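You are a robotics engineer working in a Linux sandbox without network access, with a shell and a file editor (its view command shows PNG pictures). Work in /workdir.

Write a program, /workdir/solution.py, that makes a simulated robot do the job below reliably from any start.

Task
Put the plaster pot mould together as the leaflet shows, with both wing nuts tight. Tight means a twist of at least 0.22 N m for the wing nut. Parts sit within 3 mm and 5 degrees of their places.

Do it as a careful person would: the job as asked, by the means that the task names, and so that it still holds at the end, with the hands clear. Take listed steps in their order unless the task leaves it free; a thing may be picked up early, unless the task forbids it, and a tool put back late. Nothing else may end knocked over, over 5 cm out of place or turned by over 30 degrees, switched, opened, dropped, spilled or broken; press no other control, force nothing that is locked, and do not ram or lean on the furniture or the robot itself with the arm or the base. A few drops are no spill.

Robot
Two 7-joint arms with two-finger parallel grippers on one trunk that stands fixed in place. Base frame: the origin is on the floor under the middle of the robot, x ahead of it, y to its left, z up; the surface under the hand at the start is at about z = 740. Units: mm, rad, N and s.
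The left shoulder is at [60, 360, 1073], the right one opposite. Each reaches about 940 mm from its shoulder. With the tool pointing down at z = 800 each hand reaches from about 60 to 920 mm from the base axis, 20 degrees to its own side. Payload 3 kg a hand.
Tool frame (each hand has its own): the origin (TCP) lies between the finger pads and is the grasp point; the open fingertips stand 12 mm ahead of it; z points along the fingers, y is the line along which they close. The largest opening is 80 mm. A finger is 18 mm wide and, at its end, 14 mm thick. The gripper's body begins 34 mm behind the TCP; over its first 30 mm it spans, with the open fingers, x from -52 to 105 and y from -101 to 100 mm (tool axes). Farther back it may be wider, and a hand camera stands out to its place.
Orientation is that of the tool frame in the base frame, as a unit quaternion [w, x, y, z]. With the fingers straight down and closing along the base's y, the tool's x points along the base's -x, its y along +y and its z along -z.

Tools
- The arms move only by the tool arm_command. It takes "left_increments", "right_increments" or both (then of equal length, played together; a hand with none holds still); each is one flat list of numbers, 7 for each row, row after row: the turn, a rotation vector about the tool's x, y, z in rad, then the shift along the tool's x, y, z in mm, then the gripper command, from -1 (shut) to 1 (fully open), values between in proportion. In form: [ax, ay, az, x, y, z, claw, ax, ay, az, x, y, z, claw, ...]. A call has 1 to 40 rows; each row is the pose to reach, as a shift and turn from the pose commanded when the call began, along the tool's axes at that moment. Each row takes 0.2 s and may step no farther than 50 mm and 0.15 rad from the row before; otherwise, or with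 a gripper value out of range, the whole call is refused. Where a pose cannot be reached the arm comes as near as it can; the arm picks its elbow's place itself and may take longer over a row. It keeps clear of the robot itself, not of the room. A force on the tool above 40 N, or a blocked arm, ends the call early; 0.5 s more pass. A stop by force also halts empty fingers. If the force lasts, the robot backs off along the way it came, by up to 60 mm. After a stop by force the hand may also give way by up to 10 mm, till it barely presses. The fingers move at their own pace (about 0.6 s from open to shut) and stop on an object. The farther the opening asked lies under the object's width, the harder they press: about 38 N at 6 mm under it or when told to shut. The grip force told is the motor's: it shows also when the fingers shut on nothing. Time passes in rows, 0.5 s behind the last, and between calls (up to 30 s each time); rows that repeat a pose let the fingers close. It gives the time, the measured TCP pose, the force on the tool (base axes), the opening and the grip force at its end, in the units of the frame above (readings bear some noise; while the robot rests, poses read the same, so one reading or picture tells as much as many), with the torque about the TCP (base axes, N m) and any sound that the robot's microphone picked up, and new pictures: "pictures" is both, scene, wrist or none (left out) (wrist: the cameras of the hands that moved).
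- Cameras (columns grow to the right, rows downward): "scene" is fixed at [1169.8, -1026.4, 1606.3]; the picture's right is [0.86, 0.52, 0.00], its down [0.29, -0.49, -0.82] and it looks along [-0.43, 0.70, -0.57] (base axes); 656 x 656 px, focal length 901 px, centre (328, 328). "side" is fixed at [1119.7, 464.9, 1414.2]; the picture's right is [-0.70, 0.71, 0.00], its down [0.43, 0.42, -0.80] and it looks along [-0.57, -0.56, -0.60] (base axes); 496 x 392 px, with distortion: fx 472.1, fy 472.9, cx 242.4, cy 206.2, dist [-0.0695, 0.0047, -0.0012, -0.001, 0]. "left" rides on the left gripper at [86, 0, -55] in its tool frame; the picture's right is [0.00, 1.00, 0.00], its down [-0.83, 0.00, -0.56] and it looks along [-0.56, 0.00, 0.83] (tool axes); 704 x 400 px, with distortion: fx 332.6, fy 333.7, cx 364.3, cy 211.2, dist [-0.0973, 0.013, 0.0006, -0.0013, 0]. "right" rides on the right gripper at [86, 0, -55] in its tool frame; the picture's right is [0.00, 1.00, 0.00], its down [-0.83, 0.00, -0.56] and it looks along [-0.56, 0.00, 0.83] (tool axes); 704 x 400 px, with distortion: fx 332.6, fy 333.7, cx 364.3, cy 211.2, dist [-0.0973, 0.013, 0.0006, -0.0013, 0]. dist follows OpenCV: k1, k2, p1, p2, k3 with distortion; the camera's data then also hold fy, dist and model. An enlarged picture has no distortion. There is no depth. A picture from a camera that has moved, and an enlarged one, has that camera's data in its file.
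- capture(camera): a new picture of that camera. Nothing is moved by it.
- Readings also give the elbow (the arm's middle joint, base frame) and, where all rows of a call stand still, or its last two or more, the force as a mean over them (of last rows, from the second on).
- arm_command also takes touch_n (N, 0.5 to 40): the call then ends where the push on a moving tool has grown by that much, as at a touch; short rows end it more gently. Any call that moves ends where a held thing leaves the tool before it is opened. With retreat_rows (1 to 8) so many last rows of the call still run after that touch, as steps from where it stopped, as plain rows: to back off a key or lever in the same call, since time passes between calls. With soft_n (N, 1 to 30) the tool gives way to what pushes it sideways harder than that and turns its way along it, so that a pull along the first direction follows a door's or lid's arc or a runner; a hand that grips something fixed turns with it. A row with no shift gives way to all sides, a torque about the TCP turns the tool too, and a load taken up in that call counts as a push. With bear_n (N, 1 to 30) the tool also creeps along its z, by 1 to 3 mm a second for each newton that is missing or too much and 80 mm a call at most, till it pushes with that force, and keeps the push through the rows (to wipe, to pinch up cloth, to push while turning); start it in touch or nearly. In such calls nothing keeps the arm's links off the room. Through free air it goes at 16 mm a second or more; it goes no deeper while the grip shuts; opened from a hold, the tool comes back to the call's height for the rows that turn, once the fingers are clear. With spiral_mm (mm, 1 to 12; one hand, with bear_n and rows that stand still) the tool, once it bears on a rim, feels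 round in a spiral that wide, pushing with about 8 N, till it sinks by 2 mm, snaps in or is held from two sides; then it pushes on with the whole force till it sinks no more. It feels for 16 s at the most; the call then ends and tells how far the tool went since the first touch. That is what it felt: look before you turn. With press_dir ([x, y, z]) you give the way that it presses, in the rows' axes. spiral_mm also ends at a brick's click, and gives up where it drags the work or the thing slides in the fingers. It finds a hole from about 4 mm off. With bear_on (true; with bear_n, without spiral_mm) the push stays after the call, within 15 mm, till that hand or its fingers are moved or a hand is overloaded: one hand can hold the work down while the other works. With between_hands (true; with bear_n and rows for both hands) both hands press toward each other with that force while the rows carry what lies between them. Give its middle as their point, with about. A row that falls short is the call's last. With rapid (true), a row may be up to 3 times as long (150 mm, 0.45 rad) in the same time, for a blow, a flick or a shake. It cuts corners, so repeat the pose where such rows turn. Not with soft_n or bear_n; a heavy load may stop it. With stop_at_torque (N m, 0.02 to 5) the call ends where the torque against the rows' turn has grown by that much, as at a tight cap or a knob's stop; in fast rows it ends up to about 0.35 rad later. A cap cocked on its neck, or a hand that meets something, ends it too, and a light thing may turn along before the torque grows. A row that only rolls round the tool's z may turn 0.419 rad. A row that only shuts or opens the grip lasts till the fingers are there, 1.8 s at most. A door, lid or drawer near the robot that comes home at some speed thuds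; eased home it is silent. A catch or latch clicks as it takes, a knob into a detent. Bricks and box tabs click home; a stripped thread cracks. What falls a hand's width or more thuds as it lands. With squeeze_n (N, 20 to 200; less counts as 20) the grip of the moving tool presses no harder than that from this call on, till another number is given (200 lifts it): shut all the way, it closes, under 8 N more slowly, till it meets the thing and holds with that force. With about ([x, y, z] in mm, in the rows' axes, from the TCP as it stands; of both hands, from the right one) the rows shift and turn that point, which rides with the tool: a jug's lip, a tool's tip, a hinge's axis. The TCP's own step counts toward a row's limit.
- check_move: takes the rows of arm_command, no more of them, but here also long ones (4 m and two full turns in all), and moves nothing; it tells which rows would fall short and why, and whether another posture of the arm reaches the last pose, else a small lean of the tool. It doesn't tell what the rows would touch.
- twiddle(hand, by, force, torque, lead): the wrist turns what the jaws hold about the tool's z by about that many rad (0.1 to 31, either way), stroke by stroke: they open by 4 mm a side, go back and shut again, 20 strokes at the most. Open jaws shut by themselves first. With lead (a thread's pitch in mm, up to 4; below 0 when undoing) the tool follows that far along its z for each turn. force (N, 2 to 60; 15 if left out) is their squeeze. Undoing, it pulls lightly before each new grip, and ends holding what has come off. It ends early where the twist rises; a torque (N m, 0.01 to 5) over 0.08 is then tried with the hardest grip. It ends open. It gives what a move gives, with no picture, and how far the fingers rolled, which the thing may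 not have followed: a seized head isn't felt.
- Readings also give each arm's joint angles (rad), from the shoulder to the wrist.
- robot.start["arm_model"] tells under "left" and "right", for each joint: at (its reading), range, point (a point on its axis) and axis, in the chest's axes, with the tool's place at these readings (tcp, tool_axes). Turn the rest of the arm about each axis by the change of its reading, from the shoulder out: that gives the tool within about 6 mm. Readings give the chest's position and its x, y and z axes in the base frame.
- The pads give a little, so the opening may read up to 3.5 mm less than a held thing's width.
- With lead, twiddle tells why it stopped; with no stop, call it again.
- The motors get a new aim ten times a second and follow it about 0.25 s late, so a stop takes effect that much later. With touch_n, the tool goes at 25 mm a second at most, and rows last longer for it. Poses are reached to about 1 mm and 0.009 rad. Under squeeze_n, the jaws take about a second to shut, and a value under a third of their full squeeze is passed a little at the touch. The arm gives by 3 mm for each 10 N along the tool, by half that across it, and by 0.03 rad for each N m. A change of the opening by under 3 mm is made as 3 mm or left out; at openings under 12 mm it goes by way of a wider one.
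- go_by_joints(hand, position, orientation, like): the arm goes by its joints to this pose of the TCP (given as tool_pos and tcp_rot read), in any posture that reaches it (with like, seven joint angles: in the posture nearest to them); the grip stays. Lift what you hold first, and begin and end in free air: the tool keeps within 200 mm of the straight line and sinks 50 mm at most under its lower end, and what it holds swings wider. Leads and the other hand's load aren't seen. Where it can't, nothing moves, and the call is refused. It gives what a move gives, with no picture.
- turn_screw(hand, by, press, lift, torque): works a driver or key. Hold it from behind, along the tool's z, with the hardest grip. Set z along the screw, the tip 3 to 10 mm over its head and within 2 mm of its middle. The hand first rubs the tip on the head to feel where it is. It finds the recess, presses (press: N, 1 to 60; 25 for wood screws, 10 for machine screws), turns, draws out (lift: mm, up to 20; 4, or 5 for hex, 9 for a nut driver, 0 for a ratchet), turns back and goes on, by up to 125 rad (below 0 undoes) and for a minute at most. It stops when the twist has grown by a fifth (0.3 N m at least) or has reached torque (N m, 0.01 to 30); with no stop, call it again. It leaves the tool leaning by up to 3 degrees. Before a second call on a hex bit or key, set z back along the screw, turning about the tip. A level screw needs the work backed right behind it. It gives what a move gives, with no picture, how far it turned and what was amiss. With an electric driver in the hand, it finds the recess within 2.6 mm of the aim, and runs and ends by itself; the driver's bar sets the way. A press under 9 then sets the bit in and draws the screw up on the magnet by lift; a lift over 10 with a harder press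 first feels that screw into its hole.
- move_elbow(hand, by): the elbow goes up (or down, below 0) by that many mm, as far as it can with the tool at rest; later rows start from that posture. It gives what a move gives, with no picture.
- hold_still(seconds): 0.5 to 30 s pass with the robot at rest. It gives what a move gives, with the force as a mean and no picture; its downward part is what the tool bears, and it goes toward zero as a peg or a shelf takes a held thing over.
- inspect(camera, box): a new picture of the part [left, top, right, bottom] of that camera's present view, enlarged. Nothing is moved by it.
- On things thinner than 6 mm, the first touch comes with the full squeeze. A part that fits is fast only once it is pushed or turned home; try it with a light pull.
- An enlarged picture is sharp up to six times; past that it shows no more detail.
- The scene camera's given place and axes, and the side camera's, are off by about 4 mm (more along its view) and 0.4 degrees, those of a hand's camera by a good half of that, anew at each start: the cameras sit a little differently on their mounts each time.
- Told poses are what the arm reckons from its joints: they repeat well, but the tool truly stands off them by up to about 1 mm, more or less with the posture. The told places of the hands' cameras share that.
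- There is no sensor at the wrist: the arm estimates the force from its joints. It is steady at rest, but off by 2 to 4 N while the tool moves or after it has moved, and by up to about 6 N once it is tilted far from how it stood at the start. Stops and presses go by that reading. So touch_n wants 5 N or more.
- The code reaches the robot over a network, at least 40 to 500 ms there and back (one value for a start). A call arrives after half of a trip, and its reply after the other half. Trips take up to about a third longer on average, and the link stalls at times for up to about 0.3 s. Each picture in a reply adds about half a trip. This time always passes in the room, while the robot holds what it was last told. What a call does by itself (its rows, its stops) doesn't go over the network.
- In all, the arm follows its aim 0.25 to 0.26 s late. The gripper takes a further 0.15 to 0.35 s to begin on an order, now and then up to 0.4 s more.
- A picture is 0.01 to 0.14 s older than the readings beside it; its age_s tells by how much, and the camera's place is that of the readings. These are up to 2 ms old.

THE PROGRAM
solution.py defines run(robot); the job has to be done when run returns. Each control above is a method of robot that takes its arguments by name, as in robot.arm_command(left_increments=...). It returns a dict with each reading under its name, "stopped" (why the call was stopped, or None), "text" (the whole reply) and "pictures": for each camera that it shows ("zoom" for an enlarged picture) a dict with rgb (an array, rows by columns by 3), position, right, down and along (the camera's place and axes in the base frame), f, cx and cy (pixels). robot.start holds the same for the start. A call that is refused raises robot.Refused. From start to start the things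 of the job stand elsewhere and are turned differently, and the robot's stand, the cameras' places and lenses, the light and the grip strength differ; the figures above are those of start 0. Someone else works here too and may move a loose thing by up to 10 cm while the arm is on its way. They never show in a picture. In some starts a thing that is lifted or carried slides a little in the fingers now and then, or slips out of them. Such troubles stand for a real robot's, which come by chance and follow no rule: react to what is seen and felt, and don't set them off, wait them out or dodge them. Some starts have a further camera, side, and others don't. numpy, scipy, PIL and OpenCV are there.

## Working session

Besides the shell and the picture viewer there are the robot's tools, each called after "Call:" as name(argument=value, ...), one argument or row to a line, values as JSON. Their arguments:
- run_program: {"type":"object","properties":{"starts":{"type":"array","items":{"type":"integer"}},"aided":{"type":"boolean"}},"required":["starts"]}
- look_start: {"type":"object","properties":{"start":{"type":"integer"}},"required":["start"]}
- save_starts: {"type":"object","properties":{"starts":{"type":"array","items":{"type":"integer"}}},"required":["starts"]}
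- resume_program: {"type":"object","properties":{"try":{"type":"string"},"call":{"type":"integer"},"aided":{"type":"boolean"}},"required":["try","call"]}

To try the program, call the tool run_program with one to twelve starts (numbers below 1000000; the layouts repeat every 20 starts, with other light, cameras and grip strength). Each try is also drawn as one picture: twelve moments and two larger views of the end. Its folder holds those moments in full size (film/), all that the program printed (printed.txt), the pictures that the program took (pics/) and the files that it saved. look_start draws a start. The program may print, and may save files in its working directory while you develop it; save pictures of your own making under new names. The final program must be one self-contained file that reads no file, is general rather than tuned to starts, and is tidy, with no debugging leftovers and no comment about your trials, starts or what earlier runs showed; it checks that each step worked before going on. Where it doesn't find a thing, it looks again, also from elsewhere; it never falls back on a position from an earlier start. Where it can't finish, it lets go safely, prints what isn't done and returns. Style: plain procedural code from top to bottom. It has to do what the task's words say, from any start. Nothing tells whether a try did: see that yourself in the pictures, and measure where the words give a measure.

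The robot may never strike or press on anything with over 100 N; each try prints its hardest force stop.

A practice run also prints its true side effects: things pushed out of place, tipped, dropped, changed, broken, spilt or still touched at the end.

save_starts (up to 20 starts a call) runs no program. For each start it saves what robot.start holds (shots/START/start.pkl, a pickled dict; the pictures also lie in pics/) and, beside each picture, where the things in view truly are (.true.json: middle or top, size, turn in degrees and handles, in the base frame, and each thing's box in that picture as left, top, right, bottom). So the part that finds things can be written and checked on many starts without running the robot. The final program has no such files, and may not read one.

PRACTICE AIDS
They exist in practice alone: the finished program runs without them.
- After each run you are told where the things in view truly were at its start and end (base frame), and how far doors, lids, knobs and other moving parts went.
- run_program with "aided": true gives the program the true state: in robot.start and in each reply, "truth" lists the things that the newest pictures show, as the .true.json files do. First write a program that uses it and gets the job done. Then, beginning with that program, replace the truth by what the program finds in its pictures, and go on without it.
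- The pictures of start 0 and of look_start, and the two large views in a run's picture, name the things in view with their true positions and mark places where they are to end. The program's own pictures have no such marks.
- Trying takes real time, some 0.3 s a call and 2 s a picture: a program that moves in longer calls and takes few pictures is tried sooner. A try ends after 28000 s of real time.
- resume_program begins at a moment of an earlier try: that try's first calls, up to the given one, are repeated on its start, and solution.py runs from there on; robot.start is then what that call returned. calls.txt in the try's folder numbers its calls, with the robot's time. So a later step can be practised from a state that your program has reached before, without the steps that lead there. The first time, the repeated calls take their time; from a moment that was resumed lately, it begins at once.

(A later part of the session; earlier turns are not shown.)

```bash
cd /workdir; cat src/35_map.py; cat src/37_search.py
```

```text
# ---------------------------------------------------------------- the map of heights

TABLE = 740.0
MAP_CORNER, MAP_SIZE = np.array([150, -900]), np.array([1000, 1800])
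MARGINS = (1, 2, 4, 7, 12)


def tops_of(thing):
    """The map's cells, a millimetre each, that a thing covers, and the height of its top in each."""
    if thing.get("mapped") is not thing["pose"]:
        model, back = MODELS[thing["kind"]], inverse(thing["pose"])
        corners = carry(thing["pose"], model["corners"])[:, :2] - MAP_CORNER
        low, high = (np.clip(ends, 0, MAP_SIZE).astype(int) for ends in (corners.min(0), corners.max(0) + 2))
        cells = np.mgrid[low[0]:high[0], low[1]:high[1]].reshape(2, -1).T
        above = carry(back, np.column_stack([cells + MAP_CORNER, np.full(len(cells), 1100.0)]))
        enter, leave = spans_of(model, above, -back[:3, 2])
        depth = np.where(leave > enter, enter, 1e3)[:, :model["solids"]].min(1)
        for cut in range(enter.shape[1] - 1, model["solids"] - 1, -1):
            depth = np.where((enter[:, cut] < depth + 0.1) & (leave[:, cut] > depth), leave[:, cut], depth)
        depth[depth > np.where(leave > enter, leave, 0)[:, :model["solids"]].max(1) - 0.1] = 1e3
        thing.update(mapped=thing["pose"], cells=tuple(cells.T), tops=1100.0 - depth)
    return thing["cells"], thing["tops"]


def heights_of(things):
    """The height in each cell of the table with these things and the clutter on it."""
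    heights = cell["clutter"].copy()
    for thing in things:
        cells, tops = tops_of(thing)
        heights[cells] = np.maximum(heights[cells], tops)
    return heights


def height_maps(without=None):
    """For each margin the height of the highest thing within that margin of each cell."""
    heights = heights_of([thing for thing in cell["things"] if thing is not without])
    maps = {0: heights}
    for margin in range(1, MARGINS[-1] + 1):
        heights = cv2.dilate(heights, cv2.getStructuringElement((cv2.MORPH_RECT, cv2.MORPH_CROSS)[margin % 2], (3, 3)))
        if margin in MARGINS:
            maps[margin] = heights
    return maps


def cells_under(points):
    return tuple((points[..., k] - np.float32(MAP_CORNER[k] - 0.5)).astype(np.int32).clip(0, MAP_SIZE[k] - 1) for k in range(2))


def gaps_under(points, maps, margins):
    """For each margin and each set of points: how high the set is above the map at the least."""
    rows, columns = cells_under(points)
    index = rows * int(MAP_SIZE[1]) + columns
    return np.array([(points[..., 2] - maps[margin].ravel()[index]).min(-1) for margin in margins])


def spread_over(poses, points):
    """The points as each of many poses carries them."""
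    poses = poses.astype(np.float32)
    return points.astype(np.float32) @ poses[:, :3, :3].transpose(0, 2, 1) + poses[:, None, :3, 3]


def finger_points(tools, openings):
    one = FINGER["skin"]
    apart = (tools[:, :3, 1] * np.reshape(openings, (-1, 1)) / 2).astype(np.float32)[:, None]
    return np.hstack([spread_over(tools, one) + apart, spread_over(tools, one * [-1, -1, 1]) - apart])


# ---------------------------------------------------------------- what the arms can do

SHOULDERS = {"left": np.array([60.0, 360, 1073]), "right": np.array([60.0, -360, 1073])}
HANDED = {"left": 1, "right": -1}
UPPER_ARM, FOREARM, CRANK, ROLL_MIDDLE = 327.0, 393.0, 0.21, -0.785
ARM_RING = lathe([(62, 0), (44, -44), (1, -62)], sides=8)


def across(vectors, axes):
    """The directions of vectors once their share along the axes is taken out."""
    return unit(vectors - axes * (vectors * axes).sum(-1, keepdims=True))


def postures_for(hand, tools):
    """About how the arm stands at each tool pose with its elbow up.

    Gives where the wrist and the elbow are, how far the arm is stretched, how far the tool is bent in from the forearm,
    how far the last joint is from the middle of its range, and how much a sideways lean of the tool adds to that.
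    """
    along = tools[:, :3, 2]
    behind = tools[:, :3, 3] - 207 * along
    outward = unit((behind - SHOULDERS[hand]) * [1, 1, 0])
    wrists = behind - 88 * across(outward, along)
    stretch = np.linalg.norm(SHOULDERS[hand] - wrists, axis=1)
    toward = unit(SHOULDERS[hand] - wrists)
    rise = np.arccos(np.clip((stretch ** 2 + FOREARM ** 2 - UPPER_ARM ** 2) / (2 * stretch * FOREARM), -1, 1))
    elbows = wrists + FOREARM * (toward * np.cos(rise)[:, None] + across(Z, toward) * np.sin(rise)[:, None])
    bend = np.arccos(toward[:, 2]) - rise - CRANK - np.arctan2((along * outward).sum(1), -along[:, 2])
    yaws = yaw_of(tools @ DOWN) - np.arctan2(outward[:, 1], outward[:, 0])
    return {"wrist": wrists, "elbow": elbows, "stretch": stretch, "bend": bend,
            "roll": wrapped(HANDED[hand] * yaws - ROLL_MIDDLE),
            "twist": 0.8 * HANDED[hand] * np.arctan2(np.cross(outward, along)[:, 2], bend.clip(0) + 0.1)}


def arm_points(hand, tools):
    """Points on the underside of the wrist and the forearm."""
    arm = postures_for(hand, tools)
    middles = np.linspace(arm["wrist"], arm["elbow"], 12, axis=1)
    return (middles[:, :, None] + ARM_RING).reshape(len(tools), -1, 3).astype(np.float32)


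def rolls_for(hand, tools):
    return postures_for(hand, np.array(tools))["roll"]


def effort_of(hand, tools):
    """How awkward each tool pose is for the arm; infinite where it is out of reach."""
    effort, steep = np.full(len(tools), np.inf), tools[:, 2, 2] < -np.cos(1.2)
    arm, lean = postures_for(hand, tools[steep]), np.arccos(np.minimum(-tools[steep, 2, 2], 1))
    stretch, bend, roll = arm["stretch"], arm["bend"], np.abs(arm["roll"] + arm["twist"])
    strains = [lean / 0.6, (lean - 0.85) / 0.15, (stretch - 640) / 40, (roll - 1.5) / 0.7, -bend / 0.15, arm["twist"] ** 2]
    possible = (stretch < 708) & (stretch > 280) & (roll < 2.6) & (np.abs(arm["roll"]) < 2.6) & (bend > -0.35)
    effort[steep] = np.where(possible, stretch / 700 + np.square(np.clip(strains, 0, None)).sum(0), np.inf)
    return effort


def crowding_of(hand, tools, widths, maps, slack=4.5):
    """How near the hand comes to other things at each tool pose and above it; infinite where it would touch."""
    crowding = np.zeros(len(tools))
    for first in range(0, len(tools), 200):
        some = slice(first, first + 200)
        fingers = np.hstack([finger_points(tools[some], widths[some] + 2 * gap) for gap in (0.5, slack)])
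        body = np.hstack([spread_over(tools[some], HAND["skin"]), arm_points(hand, tools[some])])
        tight = np.vstack([gaps_under(fingers, maps, (1, 2, 4)) < np.array([[0.8], [1.2], [1.6]]),
                           gaps_under(body, maps, (4, 7, 12)) < np.array([[4], [7], [12]])])
        crowding[some] = np.where(tight[0] | tight[3], np.inf, np.array([0, 2.0, 1.0, 0, 2.0, 1.0]) @ tight)
    return crowding


def sweep(hand, start, goal, step=35.0, turn_step=0.13):
    """Poses from start to goal in a straight line, turning the way round that the wrist allows."""
    ends = np.array([start, goal])
    reach = ends[:, :2, 3] - SHOULDERS[hand][:2]
    roughly = np.arctan2(reach[:, 1], reach[:, 0]) + HANDED[hand] * (rolls_for(hand, ends) + ROLL_MIDDLE)
    yaws = roughly + wrapped(yaw_of(ends @ DOWN) - roughly)
    tilts = np.array([turn_onto(-Z, end[:3, 2]) for end in ends])
    turning = abs(yaws[1] - yaws[0]) + np.linalg.norm(tilts[1] - tilts[0])
    count = int(np.ceil(max(np.linalg.norm(goal[:3, 3] - start[:3, 3]) / step, turning / turn_step, 1)))
    shares = [np.array([1 - share, share]) for share in np.linspace(0, 1, count + 1)]
    return np.array([shift(both @ ends[:, :3, 3]) @ turn(both @ tilts) @ turn(Z * (both @ yaws)) @ DOWN for both in shares])


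def lifts_for(hand, tools, opening, load, maps):
    """How far each tool pose must be raised for the hand and its load to pass well over everything."""
    points = [spread_over(tools, HAND["skin"]), arm_points(hand, tools), finger_points(tools, opening)]
    if load is not None:
        points.append(spread_over(tools, load))
    return (cell["headroom"] - gaps_under(np.hstack(points), maps, (12,))[0]).clip(0)


def route(hand, start, goal, opening, load, maps):
    """Poses that go straight up from start, and poses that go on over everything and straight down to goal."""
    ends = np.array([start, goal])
    ends[:, 2, 3] += lifts_for(hand, ends, opening, load, maps)
    way = sweep(hand, *ends)
    fine = np.array([between(a, b, share) for a, b in zip(way, way[1:]) for share in (0, 0.33, 0.67)])
    lifts = lifts_for(hand, fine, opening, load, maps)
    way[:, 2, 3] = np.maximum(way[:, 2, 3], (fine[:, 2, 3] + lifts)[lifts > 0].max(initial=0))
    return straight(start, way[0]), [*way[1:], *straight(way[-1], goal), goal]


def within_reach(hand, tools):
    """Asks the robot whether the hand can come down to each of these poses in turn."""
    make_way(hand)
    way = [aim_of(hand)]
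    for tool in tools:
        over = shift(Z * 100) @ tool
        way += [*sweep(hand, way[-1], over, 200, 0.7)[1:], tool, over]
    try:
        reply = cell["robot"].check_move(**{hand + "_increments": rows_through(hand, way[1:-1], [80] * len(way))})
    except cell["robot"].Refused:
        return False
    return hand + " hand would fall short" not in reply


# ---------------------------------------------------------------- searching the pictures

# Each kind's colour against the table's, as logarithms of red/green, blue/green and green, and how much it varies.
PLASTER, BOARD = ((0.19, -0.19, 0.45), (0.08, 0.08, 0.25)), ((0.32, -0.41, 0.22), (0.06, 0.07, 0.22))
TINTS = {"table": ((0, 0, 0), (0.09, 0.09, 0.6)), "floor": ((0.3, -0.3, -1.1), (0.2, 0.2, 0.4)),
         "leaflet": ((0.2, -0.2, 0.2), (0.08, 0.08, 0.5)),
         "block board": BOARD, "rail board": BOARD, "base": ((0.42, -0.4, -0.2), (0.06, 0.08, 0.2)),
         "plate": ((-0.33, -0.48, 0.1), (0.14, 0.12, 0.4)), "foot": PLASTER, "side": PLASTER,
         "pin": ((0.35, -0.8, 0.05), (0.15, 0.18, 0.6)), "nut": ((0.14, -0.14, -0.2), (0.12, 0.13, 0.5))}
CONTRARY = {"leaflet": {"table": 2, "floor": 2}, "block board": {"base": 1}, "rail board": {"base": 1, "plate": 1}}

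# The turns from upright in which each kind can come to rest, the likeliest first.
QUARTER = np.pi / 2
RESTS = {"foot": [0 * X, X * QUARTER, Y * QUARTER], "pin": [0 * X, Y * QUARTER, Y * np.pi],
         "side": [0 * X, X * QUARTER, -X * QUARTER, Y * QUARTER, -Y * QUARTER],
         "nut": [0 * X, X * 1.69, X * 2.11, Y * 0.87, X * np.pi]}

# Further turns in which a nut is found: lying with one wing tip down, or leaning on an edge.
SLUMPS = {"nut": [rotation_of(turn(X * 1.69) @ turn(Z * k * 0.24)) for k in BOTH]
                 + [turn(Z * heading)[:3, 0] * 0.55 for heading in (0, 0.8, -0.8)]}


def table_tint(views):
    """The table's colour as one camera sees it."""
    tints = np.vstack([view["tint"][::8, ::8].reshape(-1, 3) for view in views])
    blueness = tints[:, 1] - tints[:, 0]
    return np.median(tints[blueness > np.percentile(blueness, 35)], axis=0)


def resemblance(view, kind):
    """For each pixel how like a kind's its colour is, from 0 to 1."""
    mean, spread = np.array(TINTS[kind], np.float32)
    alike = np.exp(-0.5 * np.square((view["tint"] - cell["tint"][view["hand"]] - mean) / spread).sum(2))
    return np.maximum(alike, (view["smooth"].min(2) > 235) & (TINTS[kind] is PLASTER))


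def covered(view, things, border=0):
    """The pixels at which these things are to be seen."""
    mask = np.zeros(view["size"][::-1], np.uint8)
    for thing in things:
        for solid in MODELS[thing["kind"]]["pieces"]:
            corners = pixels_of(view, carry(thing["pose"], solid)).clip(-3e4, 3e4).astype(np.int32)
            cv2.fillConvexPoly(mask, cv2.convexHull(corners), 1)
    return cv2.dilate(mask, np.ones((2 * border + 1,) * 2, np.uint8)) > 0


def traits_of(view, kind, blur, known):
    """For each pixel: the direction of the edges near it as a doubled angle, how well its colour suits the kind, and 1."""
    across, down = (cv2.Sobel(view["smooth"], cv2.CV_32F, *order, scale=1 / 8) for order in ((1, 0), (0, 1)))
    xx, yy, xy = (across ** 2).sum(2), (down ** 2).sum(2), (across * down).sum(2)
    colour = resemblance(view, kind)
    if kind == "nut":
        colour *= 2 * cv2.GaussianBlur((xx + yy) / (xx + yy + 100), (0, 0), 2)
    for other, weight in CONTRARY.get(kind, {}).items():
        colour -= weight * resemblance(view, other)
    traits = np.dstack([(xx - yy) / (xx + yy + 50), 2 * xy / (xx + yy + 50), colour.clip(-2, 1)]).astype(np.float32)
    traits[covered(view, known, 2)] = 0, 0, -2 * (kind == "leaflet")
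    sigma = blur * view["f"] / (view["camera"][2, 3] - TABLE)
    traits = cv2.GaussianBlur(traits, (0, 0), sigma) * [0.6 * sigma + 0.5, 0.6 * sigma + 0.5, 1]
    return np.dstack([traits, np.ones(colour.shape)]).astype(np.float32)


def sample(view, image, points):
    """The image's values where rows of points show, zero where they don't, and their pixels."""
    lens = np.column_stack([np.eye(3, 2) * view["f"], [*view["middle"], 1]])
    pixels = cv2.perspectiveTransform(np.ascontiguousarray(points, np.float32), lens @ inverse(view["camera"])[:3])
    return cv2.remap(image, pixels, None, cv2.INTER_NEAREST), pixels


def template_of(kind, rest):
    """Points on a resting thing: on the edges it shows from above, just ahead along them, in its colour, not in its colour."""
    pose = standing(kind, rest, [600, 0, TABLE], 0)
    above = {"camera": shift([600, 0, 3000]) @ DOWN, "f": 2260, "middle": np.full(2, 500), "size": np.full(2, 1000), "blinds": []}
    points, _, normals, lengths = edges_in_view(MODELS[kind], pose, above, most=2000)
    chosen = np.searchsorted(np.cumsum(lengths), (np.arange(64) + 0.5) * lengths.sum() / 64)
    groups = [points[chosen], points[chosen] + np.column_stack([normals[chosen, ::-1], np.zeros(64)])]
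    heights = np.full(MAP_SIZE, TABLE)
    cells, tops = tops_of({"kind": kind, "pose": pose})
    heights[cells] = np.maximum(tops, TABLE)
    apart = cv2.distanceTransform((heights == TABLE).astype(np.uint8), cv2.DIST_L2, 3)
    raised = (heights > TABLE + BOARD_TOP + 1) & ("board" in kind)
    for region in ((apart == 0) & ~raised, raised | ((apart > 7) & (apart < 9))):
        spots = np.column_stack([np.argwhere(region) + MAP_CORNER, heights[region]])
        groups.append(spots[np.random.default_rng(0).choice(len(spots), 32)])
    return carry(inverse(pose), np.vstack(groups))


def agreement(poses, template, views, traits):
    """How well the views bear out each pose of a template."""
    points = spread_over(poses, template)
    flat = np.ptp(points[0, :, 2]) < 29
    sums = np.zeros((len(poses), 128, 2), np.float32)
    for view, image in zip(views, traits):
        near = np.flatnonzero(sample(view, image, points[:, :64:8])[0][..., 3].any(1))
        if len(near):
            values, pixels = sample(view, image, points[near])
            x, y = (pixels[:, 64:128, k] - pixels[:, :64, k] for k in range(2))
            along = (values[:, :64, 0] * (y * y - x * x) - values[:, :64, 1] * 2 * x * y) / (x * x + y * y + 1e-6)
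            values[:, 64:128, 2], values[:, 64:128, 3] = along.clip(-0.2, 1), values[:, :64, 3]
            sums[near] += values[:, 64:, 2:]
    return sum(weight * part[..., 0].mean(1) / (part[..., 1].mean(1) + 0.4)
               for weight, part in zip((1, 0.7, -0.7 * flat), np.split(sums, (64, 96), axis=1)))


def likely_spots(kind, views, traits, ground, around, within, step):
    """The spots on the table, a step apart, at which the colours speak most for a thing of the kind."""
    radius = MODELS[kind]["radius"]
    spots = np.stack(np.meshgrid(*(np.arange(-far, far, step) + middle for middle, far in zip(around, within))), -1)
    levels = ground[cells_under(spots)]
    points = np.dstack([spots, levels + min(MODELS[kind]["centre"][2], 15)]).astype(np.float32)
    sums = sum(sample(view, image, points)[0] for view, image in zip(views, traits))
    free = (levels < TABLE + 120) & (cell["clutter"][cells_under(spots)] == TABLE)
    suits, edged = (ndimage.gaussian_filter(free * image / (sums[..., 3] + 0.3), 0.33 * radius / step)
                    for image in (sums[..., 2].clip(0), np.hypot(sums[..., 0], sums[..., 1])))
    if kind in PLACES:
        suits *= (0.1 + edged) * suits / (ndimage.maximum_filter(suits, int(2 * radius / step)) + 1e-6)
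    return spots.reshape(-1, 2)[np.argsort(-suits, axis=None)[:900]]


def search(kind, views, known, around=(660, 0), within=(380, 620), tries=8):
    """Poses in which the views show a thing of a kind, apart from the known things; the most credible first."""
    model, loose = MODELS[kind], kind in PLACES
    step = 2.2 + model["radius"] / 22
    ground = heights_of([thing for thing in known if thing["kind"] not in PLACES or "place" in thing])
    hiding = [thing for thing in known if not loose or thing["kind"] in (*PLACES, "leaflet")]
    if kind == "leaflet":
        views = [dict(view, smooth=np.dstack([60 * resemblance(view, "table")] * 3)) for view in views]
    traits = [traits_of(view, kind, 0.45 * step, hiding) for view in views]
    spots = likely_spots(kind, views, traits, ground, around, within, step)
    under = model["skin"][::len(model["skin"]) // 80]
    count = int(2.5 * model["radius"] / step) * 2
    poses, scores, templates = [], [], []
    for rank, rest in enumerate(RESTS.get(kind, [0 * X]) + SLUMPS.get(kind, [])):
        template, doubt = template_of(kind, rest), 0.04 * rank if rank < 5 else 0.08
        for yaw in np.arange(count) * 2 * np.pi / count:
            batch = np.tile(standing(kind, rest, np.zeros(3), yaw), (len(spots), 1, 1))
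            batch[:, :2, 3] += spots
            points = spread_over(batch, under)
            beneath = ground[cells_under(0.8 * points + 0.2 * points.mean(1, keepdims=True))]
            batch[:, 2, 3] += (beneath - points[..., 2]).max(1).clip(TABLE) if loose else TABLE
            poses.append(batch)
            scores.append(agreement(batch, template, views, traits) - doubt)
            templates += [(template, doubt)] * len(spots)
    poses, scores, found = np.vstack(poses), np.concatenate(scores), []
    middles = spread_over(poses, model["centre"][None])[:, 0]
    if kind == "leaflet":
        turned_away = (poses[:, :2, 1] * (middles[:, :2] - around)).sum(1) < 0
        scores[turned_away] = -1
    for _ in range(tries):
        best = scores.argmax()
        thing = {"kind": kind, "pose": poses[best]}
        showing = [view for view in views if inside(view, pixels_of(view, outline_of(thing))).any()]
        template, doubt = templates[best]
        pose, quality = fit(model, poses[best], showing, step, neighbours_of(thing, known), LOOSE if loose else STANDING)
        if not loose:
            slid = np.array([pose @ shift([x, y, 0]) for x in range(-80, 81, 8) for y in range(-80, 81, 8)])
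            pose, quality = fit(model, slid[agreement(slid, template, views, traits).argmax()], showing, 8,
                                neighbours_of(thing, known), STANDING)
        found.append((quality + agreement(pose[None], template, views, traits)[0] - doubt, pose))
        near = np.linalg.norm(middles - middles[best], axis=1) < 0.5 * model["radius"] + 5
        twins = np.array(spins_of(poses[best], SPINS[kind]))[:, :3, :3]
        scores[near] -= 0.04
        scores[np.flatnonzero(near)[np.einsum("nij,kij->nk", poses[near, :3, :3], twins).max(1) > 2.5]] = -1
    return sorted(found, key=lambda result: -result[0])


def map_clutter(views):
    """Marks where the views show neither the table nor a known thing as a heap to keep clear of."""
    spots = np.moveaxis(np.mgrid[:MAP_SIZE[0]:2, :MAP_SIZE[1]:2], 0, 2) + MAP_CORNER
    points = np.dstack([spots, np.full(spots.shape[:2], TABLE)]).astype(np.float32)
    warmth = np.full(spots.shape[:2], np.nan)
    for view in views:
        tint = view["tint"] - cell["tint"][view["hand"]]
        values = sample(view, np.float32(tint[..., 0] - tint[..., 1]) * ~covered(view, cell["things"], 6), points)[0]
        warmth = np.fmin(warmth, np.where(values == 0, np.nan, values))
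    labels, count = ndimage.label(ndimage.binary_opening(warmth > 0.25, np.ones((11, 11))))
    heaps = np.isin(labels, 1 + np.flatnonzero(ndimage.mean(np.nan_to_num(warmth), labels, np.arange(count) + 1) > 0.42))
    depth = ndimage.distance_transform_edt(np.kron(ndimage.binary_fill_holes(heaps), np.ones((2, 2))))
    cell["clutter"] = (TABLE + np.minimum(12 + depth, 60) * (depth > 0)).astype(np.float32)
```

```bash
cd /workdir && ls && wc -l src/*.py && cat build.sh
```

```text
__pycache__
build.sh
devlib.py
dimfit.py
exp1.py
exp2.py
exp3.py
exp4.py
exp5.py
exp6.py
exp7.py
exp_common.py
exp_grip.py
exp_k.py
exp_n.py
exp_pop.py
exp_t.py
gridview.py
lg.sh
montage.py
offl.py
old
padfit.py
pics
runs
shots
solution.py
src
start0
surveys
t_b2.py
t_base.py
t_c.py
t_col.py
t_d2.py
t_d3.py
t_det.py
t_lay.py
t_m.py
t_p2.py
t_p3.py
t_plan.py
t_post.py
t_post2.py
tmp
  210 src/10_geometry.py
   82 src/15_models.py
  128 src/20_vision.py
  176 src/30_robot.py
  182 src/35_map.py
  181 src/37_search.py
  160 src/40_plan.py
  131 src/50_moves.py
  125 src/55_survey.py
  144 src/58_handling.py
  184 src/60_nuts.py
  210 src/90_main.py
 1913 total
#!/bin/bash
# build.sh            -> full program;  build.sh exp.py -> library + experiment (later defs override)
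cd /workdir; cat src/*.py "$@" > solution.py; python3 -c "import ast;ast.parse(open('solution.py').read())"
```

```bash
cd /workdir && cat src/00* src/10_geometry.py src/15_models.py 2>/dev/null
```

```text
"""Puts the plaster pot mould together: foot piece, drain pins, side pieces, pouring plate, wing nuts.

Every thing is a model made of convex solids. The hand cameras find its pose by fitting the
model's edges to the pictures; the same models serve to plan grips and paths that touch nothing.
Lengths are in mm, angles in rad, and a pose is a 4 x 4 matrix.
"""
import cv2
import numpy as np
from scipy import ndimage
from scipy.spatial import ConvexHull
from scipy.spatial.transform import Rotation

# ---------------------------------------------------------------- poses

X, Y, Z = np.eye(3)


def turn(vector):
    """The pose that turns about a rotation vector."""
    pose = np.eye(4)
    pose[:3, :3] = cv2.Rodrigues(np.asarray(vector, float))[0]
    return pose


def shift(vector):
    """The pose that shifts by a vector."""
    pose = np.eye(4)
    pose[:3, 3] = vector
    return pose


def inverse(pose):
    back = np.eye(4)
    back[:3, :3] = pose[:3, :3].T
    back[:3, 3] = -pose[:3, 3] @ pose[:3, :3]
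    return back


def carry(pose, points):
    return np.asarray(points, float) @ pose[:3, :3].T + pose[:3, 3]


def rotation_of(pose):
    return Rotation.from_matrix(pose[:3, :3]).as_rotvec()


def angle_between(pose, other):
    return float(np.linalg.norm(rotation_of(inverse(pose) @ other)))


def turn_about(point, vector):
    return shift(point) @ turn(vector) @ shift(-np.asarray(point, float))


def unit(vectors):
    vectors = np.asarray(vectors, float)
    return vectors / (np.linalg.norm(vectors, axis=-1, keepdims=True) + 1e-12)


def turn_onto(start, goal):
    """The rotation vector of the least turn that takes one direction onto another."""
    axis = np.cross(unit(start), unit(goal))
    angle = np.arctan2(np.linalg.norm(axis), unit(start) @ unit(goal))
    if np.linalg.norm(axis) < 1e-9:
        axis = np.cross(start, X if abs(unit(start)[0]) < 0.9 else Y)
    return unit(axis) * angle


def lean_of(pose):
    """The angle between a pose's z axis and the vertical."""
    return float(np.arccos(np.clip(pose[2, 2], -1, 1)))


def yaw_of(poses):
    """How far poses are turned about the vertical, apart from their lean."""
    return np.arctan2(poses[..., 1, 0] - poses[..., 0, 1], poses[..., 0, 0] + poses[..., 1, 1])


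def wrapped(angle, period=2 * np.pi):
    return (angle + period / 2) % period - period / 2


def between(start, goal, share):
    step = inverse(start) @ goal
    return start @ shift(step[:3, 3] * share) @ turn(rotation_of(step) * share)


# ---------------------------------------------------------------- models


def box(xs, ys, zs):
    return np.array([(x, y, z) for x in xs for y in ys for z in zs], float)


def lathe(profile, x=0.0, y=0.0, sides=24):
    """The corners of a round solid about a vertical axis, from (radius, height) pairs."""
    angles = np.arange(sides) * 2 * np.pi / sides
    return np.array([(x + r * np.cos(a), y + r * np.sin(a), z) for r, z in profile for a in angles])


def slab(outline, half_thickness):
    """The corners of an (x, z) outline that is thickened along y."""
    return np.array([(x, y, z) for x, z in outline for y in (-half_thickness, half_thickness)], float)


def hull_edges(corners, spacing):
    """A convex solid's planes, and points on its edges with direction, length and both face normals."""
    hull = ConvexHull(corners)
    planes = np.unique(hull.equations.round(5) + 0.0, axis=0)
    rows = []
    for face, others in enumerate(hull.neighbors):
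        for other in others[others > face]:
            normals = hull.equations[[face, other], :3]
            if normals[0] @ normals[1] < 0.9999:
                a, b = corners[np.intersect1d(hull.simplices[face], hull.simplices[other])]
                length = np.linalg.norm(b - a)
                count = int(np.ceil(length / spacing))
                rows += [[*(a + (b - a) * (i + 0.5) / count), *unit(b - a), length / count, *normals.ravel()]
                         for i in range(count)]
    return planes, np.array(rows)


def face_points(corners, spacing):
    """Points all over the faces of a convex solid."""
    points = []
    for triangle in corners[ConvexHull(corners).simplices]:
        count = int(np.ptp(triangle, axis=0).max() / spacing) + 2
        u, v = np.triu_indices(count + 1)
        points.append(np.column_stack([u, v - u, count - v]) @ triangle / count)
    return np.vstack(points)


def make_model(solids, cuts=(), spacing=3.0):
    """The union of convex solids, less convex cuts, with sample points on its edges and its faces."""
    pieces = [hull_edges(corners, spacing) for corners in [*solids, *cuts]]
    model = {"planes": np.vstack([planes for planes, _ in pieces]), "solids": len(solids),
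             "first": np.cumsum([0] + [len(planes) for planes, _ in pieces[:-1]])}
    kept = []
    for index, (_, rows) in enumerate(pieces):
        crease = (rows[:, 7:10] * rows[:, 10:13]).sum(1) < 0.9
        sideways = np.cross(rows[:, 3:6], rows[:, 7:10])
        around = [distance_to(model, rows[:, :3] + 0.1 * (np.cos(a) * rows[:, 7:10] + np.sin(a) * sideways)) < 0
                  for a in np.arange(0.2, 6.3, np.pi / 4)]
        keep = np.any(around, 0) & ~np.all(around, 0) & (crease | (index < len(solids)))
        kept.append(np.column_stack([rows, crease, np.full(len(rows), index >= len(solids))])[keep])
    rows = np.vstack(kept)
    corners = np.vstack(solids)
    centre = (corners.min(0) + corners.max(0)) / 2
    skin = np.vstack([face_points(solid, spacing) for solid in solids])
    skin = skin[np.unique(np.floor(skin / max(spacing, 2.5)), axis=0, return_index=True)[1]]
    skin = np.vstack([corners, skin[distance_to(model, skin) > -0.5]]).astype(np.float32)
    model.update(points=rows[:, :3], tangents=rows[:, 3:6], lengths=rows[:, 6],
                 normals=rows[:, 7:13].reshape(-1, 2, 3), crease=rows[:, 13] > 0, cut=rows[:, 14] > 0,
                 corners=corners[ConvexHull(corners).vertices], centre=centre, skin=skin,
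                 low=corners.min(0), high=corners.max(0), pieces=solids, cuts=cuts,
                 radius=np.linalg.norm(corners - centre, axis=1).max())
    return model


def piece_distances(model, points):
    heights = points @ model["planes"][:, :3].T + model["planes"][:, 3]
    return np.maximum.reduceat(heights, model["first"], axis=1)


def distance_to(model, points):
    """How far at least each point lies outside the model; negative inside."""
    distance = piece_distances(model, points)
    outside = distance[:, :model["solids"]].min(1)
    if distance.shape[1] > model["solids"]:
        outside = np.maximum(outside, -distance[:, model["solids"]:].min(1))
    return outside


def spans_of(model, points, rays):
    """How far from their points rays enter and leave each piece of the model; all in the model's frame."""
    planes = model["planes"].astype(np.float32)
    speed = np.atleast_2d(rays).astype(np.float32) @ planes[:, :3].T
    speed[np.abs(speed) < 1e-6] = 1e-6
    meet = -(points.astype(np.float32) @ planes[:, :3].T + planes[:, 3]) / speed
    return (np.maximum.reduceat(np.where(speed < 0, meet, 0), model["first"], axis=1).clip(0),
            np.minimum.reduceat(np.where(speed > 0, meet, 1e4), model["first"], axis=1))


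def hidden_by(model, points, eye):
    """Which points the model hides from the eye; all in the model's frame."""
    enter, leave = spans_of(model, points, unit(eye - points))
    leave = np.minimum(leave, np.linalg.norm(eye - points, axis=1)[:, None])
    count = model["solids"]
    depth = (leave[:, :count] - enter[:, :count]).clip(0)
    hollow = (np.minimum(leave[:, :count, None], leave[:, None, count:])
              - np.maximum(enter[:, :count, None], enter[:, None, count:])).clip(0).sum(2)
    return (depth - hollow).max(1) > 0.3


def joined(parts):
    """One model of several that are fixed to one another, each given with its pose."""
    return make_model(*([carry(pose, corners) for model, pose in parts for corners in model[key]] for key in ("pieces", "cuts")))


def make_wire(lines):
    """A model that consists of straight edges alone, all of them taken as visible."""
    model = make_model([box((0, 1), (0, 1), (900, 901))])
    lines = np.array(lines, float)
    spans = np.repeat(lines[:, 1] - lines[:, 0], 12, axis=0)
    shares = np.tile((np.arange(12) + 0.5) / 12, len(lines))[:, None]
    every = np.ones(len(spans), bool)
    model.update(points=np.repeat(lines[:, 0], 12, axis=0) + spans * shares, tangents=unit(spans),
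                 lengths=np.linalg.norm(spans, axis=1) / 12, normals=np.zeros((len(spans), 2, 3)),
                 crease=every, cut=every, centre=np.zeros(3))
    return model


# ---------------------------------------------------------------- the things of the job

BOTH = (-1, 1)
BASE_TOP, FOOT_HEIGHT, SIDE_HEIGHT, PLATE_HEIGHT, BOARD_TOP = 20.0, 22.0, 46.0, 12.0, 9.0
STUD_X, STUD_TOP, CAVITY_X, PIN_NECK = 80.0, 108.0, 24.0, 11.7


def natch(x, y, z):
    return lathe([(5.65, z), (3.8, z + 5.5)], x, y, 16)


def half_cone(x):
    corners = lathe([(13.5, 0), (19, SIDE_HEIGHT)], x)
    return corners[corners[:, 1] > -1e-6]


WING = [(4.3, 1), (13.1, 5.6), (21.3, 14), (21, 19.8), (18.4, 22), (12, 20.8), (7.5, 12)]

# Each model stands upright on its origin, with its length along x. A side piece has its cavities toward -y.
MODELS = {
    "base": make_model(
        [box((-109.5, 109.5), (-69.7, 69.7), (2.5, BASE_TOP - 1))]
        + [lathe(profile, k * STUD_X, 0, sides) for k in BOTH for profile, sides in (
            ([(8, 18), (8, 25)], 6), ([(3.9, 18), (3.9, STUD_TOP - 2.5)], 16), ([(2.9, 100), (2.9, STUD_TOP)], 16))]
        + [lathe([(4.1, 18), (4.1, 26), (3.4, 27)], k * 46, 0, 16) for k in BOTH]),
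    "foot": make_model(
        [box((-58, 58), (-29, 29), (0, FOOT_HEIGHT))] + [natch(i * 49, k * 15.5, FOOT_HEIGHT) for i in BOTH for k in BOTH],
        [lathe(profile, k * CAVITY_X) for k in BOTH for profile in ([(4.3, 8), (4.3, 20.7)], [(4.3, 20.7), (5.5, 22)])]),
    "pin": make_model([lathe([(3.2, 0), (4, 1), (4, PIN_NECK)]), lathe([(6, PIN_NECK), (6, 28.6), (4, 29.5), (1, 30)])],
                      spacing=1.0),
    "side": make_model([box((-58, 58), (0, 29), (0, SIDE_HEIGHT))] + [natch(k * 49, 15.5, SIDE_HEIGHT) for k in BOTH],
                       [half_cone(k * CAVITY_X) for k in BOTH]),
    "plate": make_model(
        [box((-96, 96), (-29, 29), (0, PLATE_HEIGHT))],
        [lathe([(16.5, 0), (16.5, 12)], k * CAVITY_X) for k in BOTH]
        + [lathe([(6, 0), (6, 12)], i * 49, k * 15.5, 16) for i in BOTH for k in BOTH]
        + [lathe(profile, k * STUD_X, 0, 16) for k in BOTH
           for profile in ([(4.75, 0), (4.75, 10.5)], [(4.75, 10.5), (6.25, 12)])]),
    "nut": make_model([lathe([(9.5, 0), (8, 12)])] + [slab([(k * x, z) for x, z in WING], 1.8) for k in BOTH],
                      [lathe([(4.35, 0), (4.35, 12)])], spacing=1.0),
    "block board": make_model([box((-100, 100), (-120, 120), (0, BOARD_TOP)), box((-47, 47), (-87, -65), (8, 23))],
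                              spacing=5.0),
    "rail board": make_model([box((-110, 110), (-120, 120), (0, BOARD_TOP))]
                             + [box((k * 55 - 6, k * 55 + 6), (40, 110), (8, 21)) for k in BOTH], spacing=5.0),
    "leaflet": make_model([np.array([(x, y, z) for x in (-210, 210) for y, z in ((-96.5, 0), (66, 265), (96.5, 0))])],
                          spacing=10.0),
}

# How many times in a full turn about its own z a thing looks the same.
SPINS = {"base": 2, "foot": 2, "pin": 24, "side": 1, "plate": 2, "nut": 2, "block board": 1, "rail board": 1, "leaflet": 1}

# The hand in its tool frame, and the finger on the +y side when the jaws are shut.
HAND = make_model([
    box((-20, 20), (-103, 101), (-112, -34)), box((-52, -30), (-15, 15), (-82, -46)),
    slab([(75, -65), (96, -50), (110, -72), (89, -85)], 15), slab([(28, -90), (31, -100), (84, -79), (78, -69)], 6),
    lathe([(46, -112), (46, -295)], sides=12), box((-30, 30), (-103, 90), (-153, -112))], spacing=7.0)
FINGER = make_model([
    slab([(k * x, z) for k in BOTH for x, z in ((8.8, -5), (8.8, 10), (6.8, 12.3))], 7.25) + [0, 7.25, 0],
    np.vstack([box((-9, 9), (8, 15), (-5,)), box((-10.5, 10.5), (17, 26), (-23,))]),
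    box((-10.5, 10.5), (12, 26), (-34, -23))], spacing=2.5)

# The edges of that finger that show clearly in its own hand's camera.
FINGER_EDGES = [((8, 1.5, 11.15), (8, 9, 11.35)), ((8, 10, 11.3), (8, 13.5, 11.3)), ((-8.7, 1, -4.45), (-8.7, 7, -4.65)),
                ((8.7, 9.45, -4), (8.7, 9.45, 9)), ((8.7, 14.3, -4), (8.7, 14.3, 8)), ((8, 8, -5), (-7, 8, -5)),
                ((8.7, 8.7, -4.75), (8.7, 15, -4.75))]


def fingers_at(tool, opening):
    return [(FINGER, tool @ side @ shift(Y * opening / 2)) for side in (np.eye(4), np.diag([-1.0, -1, 1, 1]))]


# The steps of the leaflet, each with its part's place on the base.
SIDE_LEVEL = BASE_TOP + FOOT_HEIGHT
PLATE_LEVEL = SIDE_LEVEL + SIDE_HEIGHT
NUT_LEVEL = PLATE_LEVEL + PLATE_HEIGHT
PLACES = {"foot": [shift(Z * BASE_TOP)],
          "pin": [shift([k * CAVITY_X, 0, SIDE_LEVEL - PIN_NECK]) for k in BOTH],
          "side": [shift(Z * SIDE_LEVEL) @ turn(Z * yaw) for yaw in (0, np.pi)],
          "plate": [shift(Z * PLATE_LEVEL)],
          "nut": [shift([k * STUD_X, 0, NUT_LEVEL]) for k in BOTH]}
```

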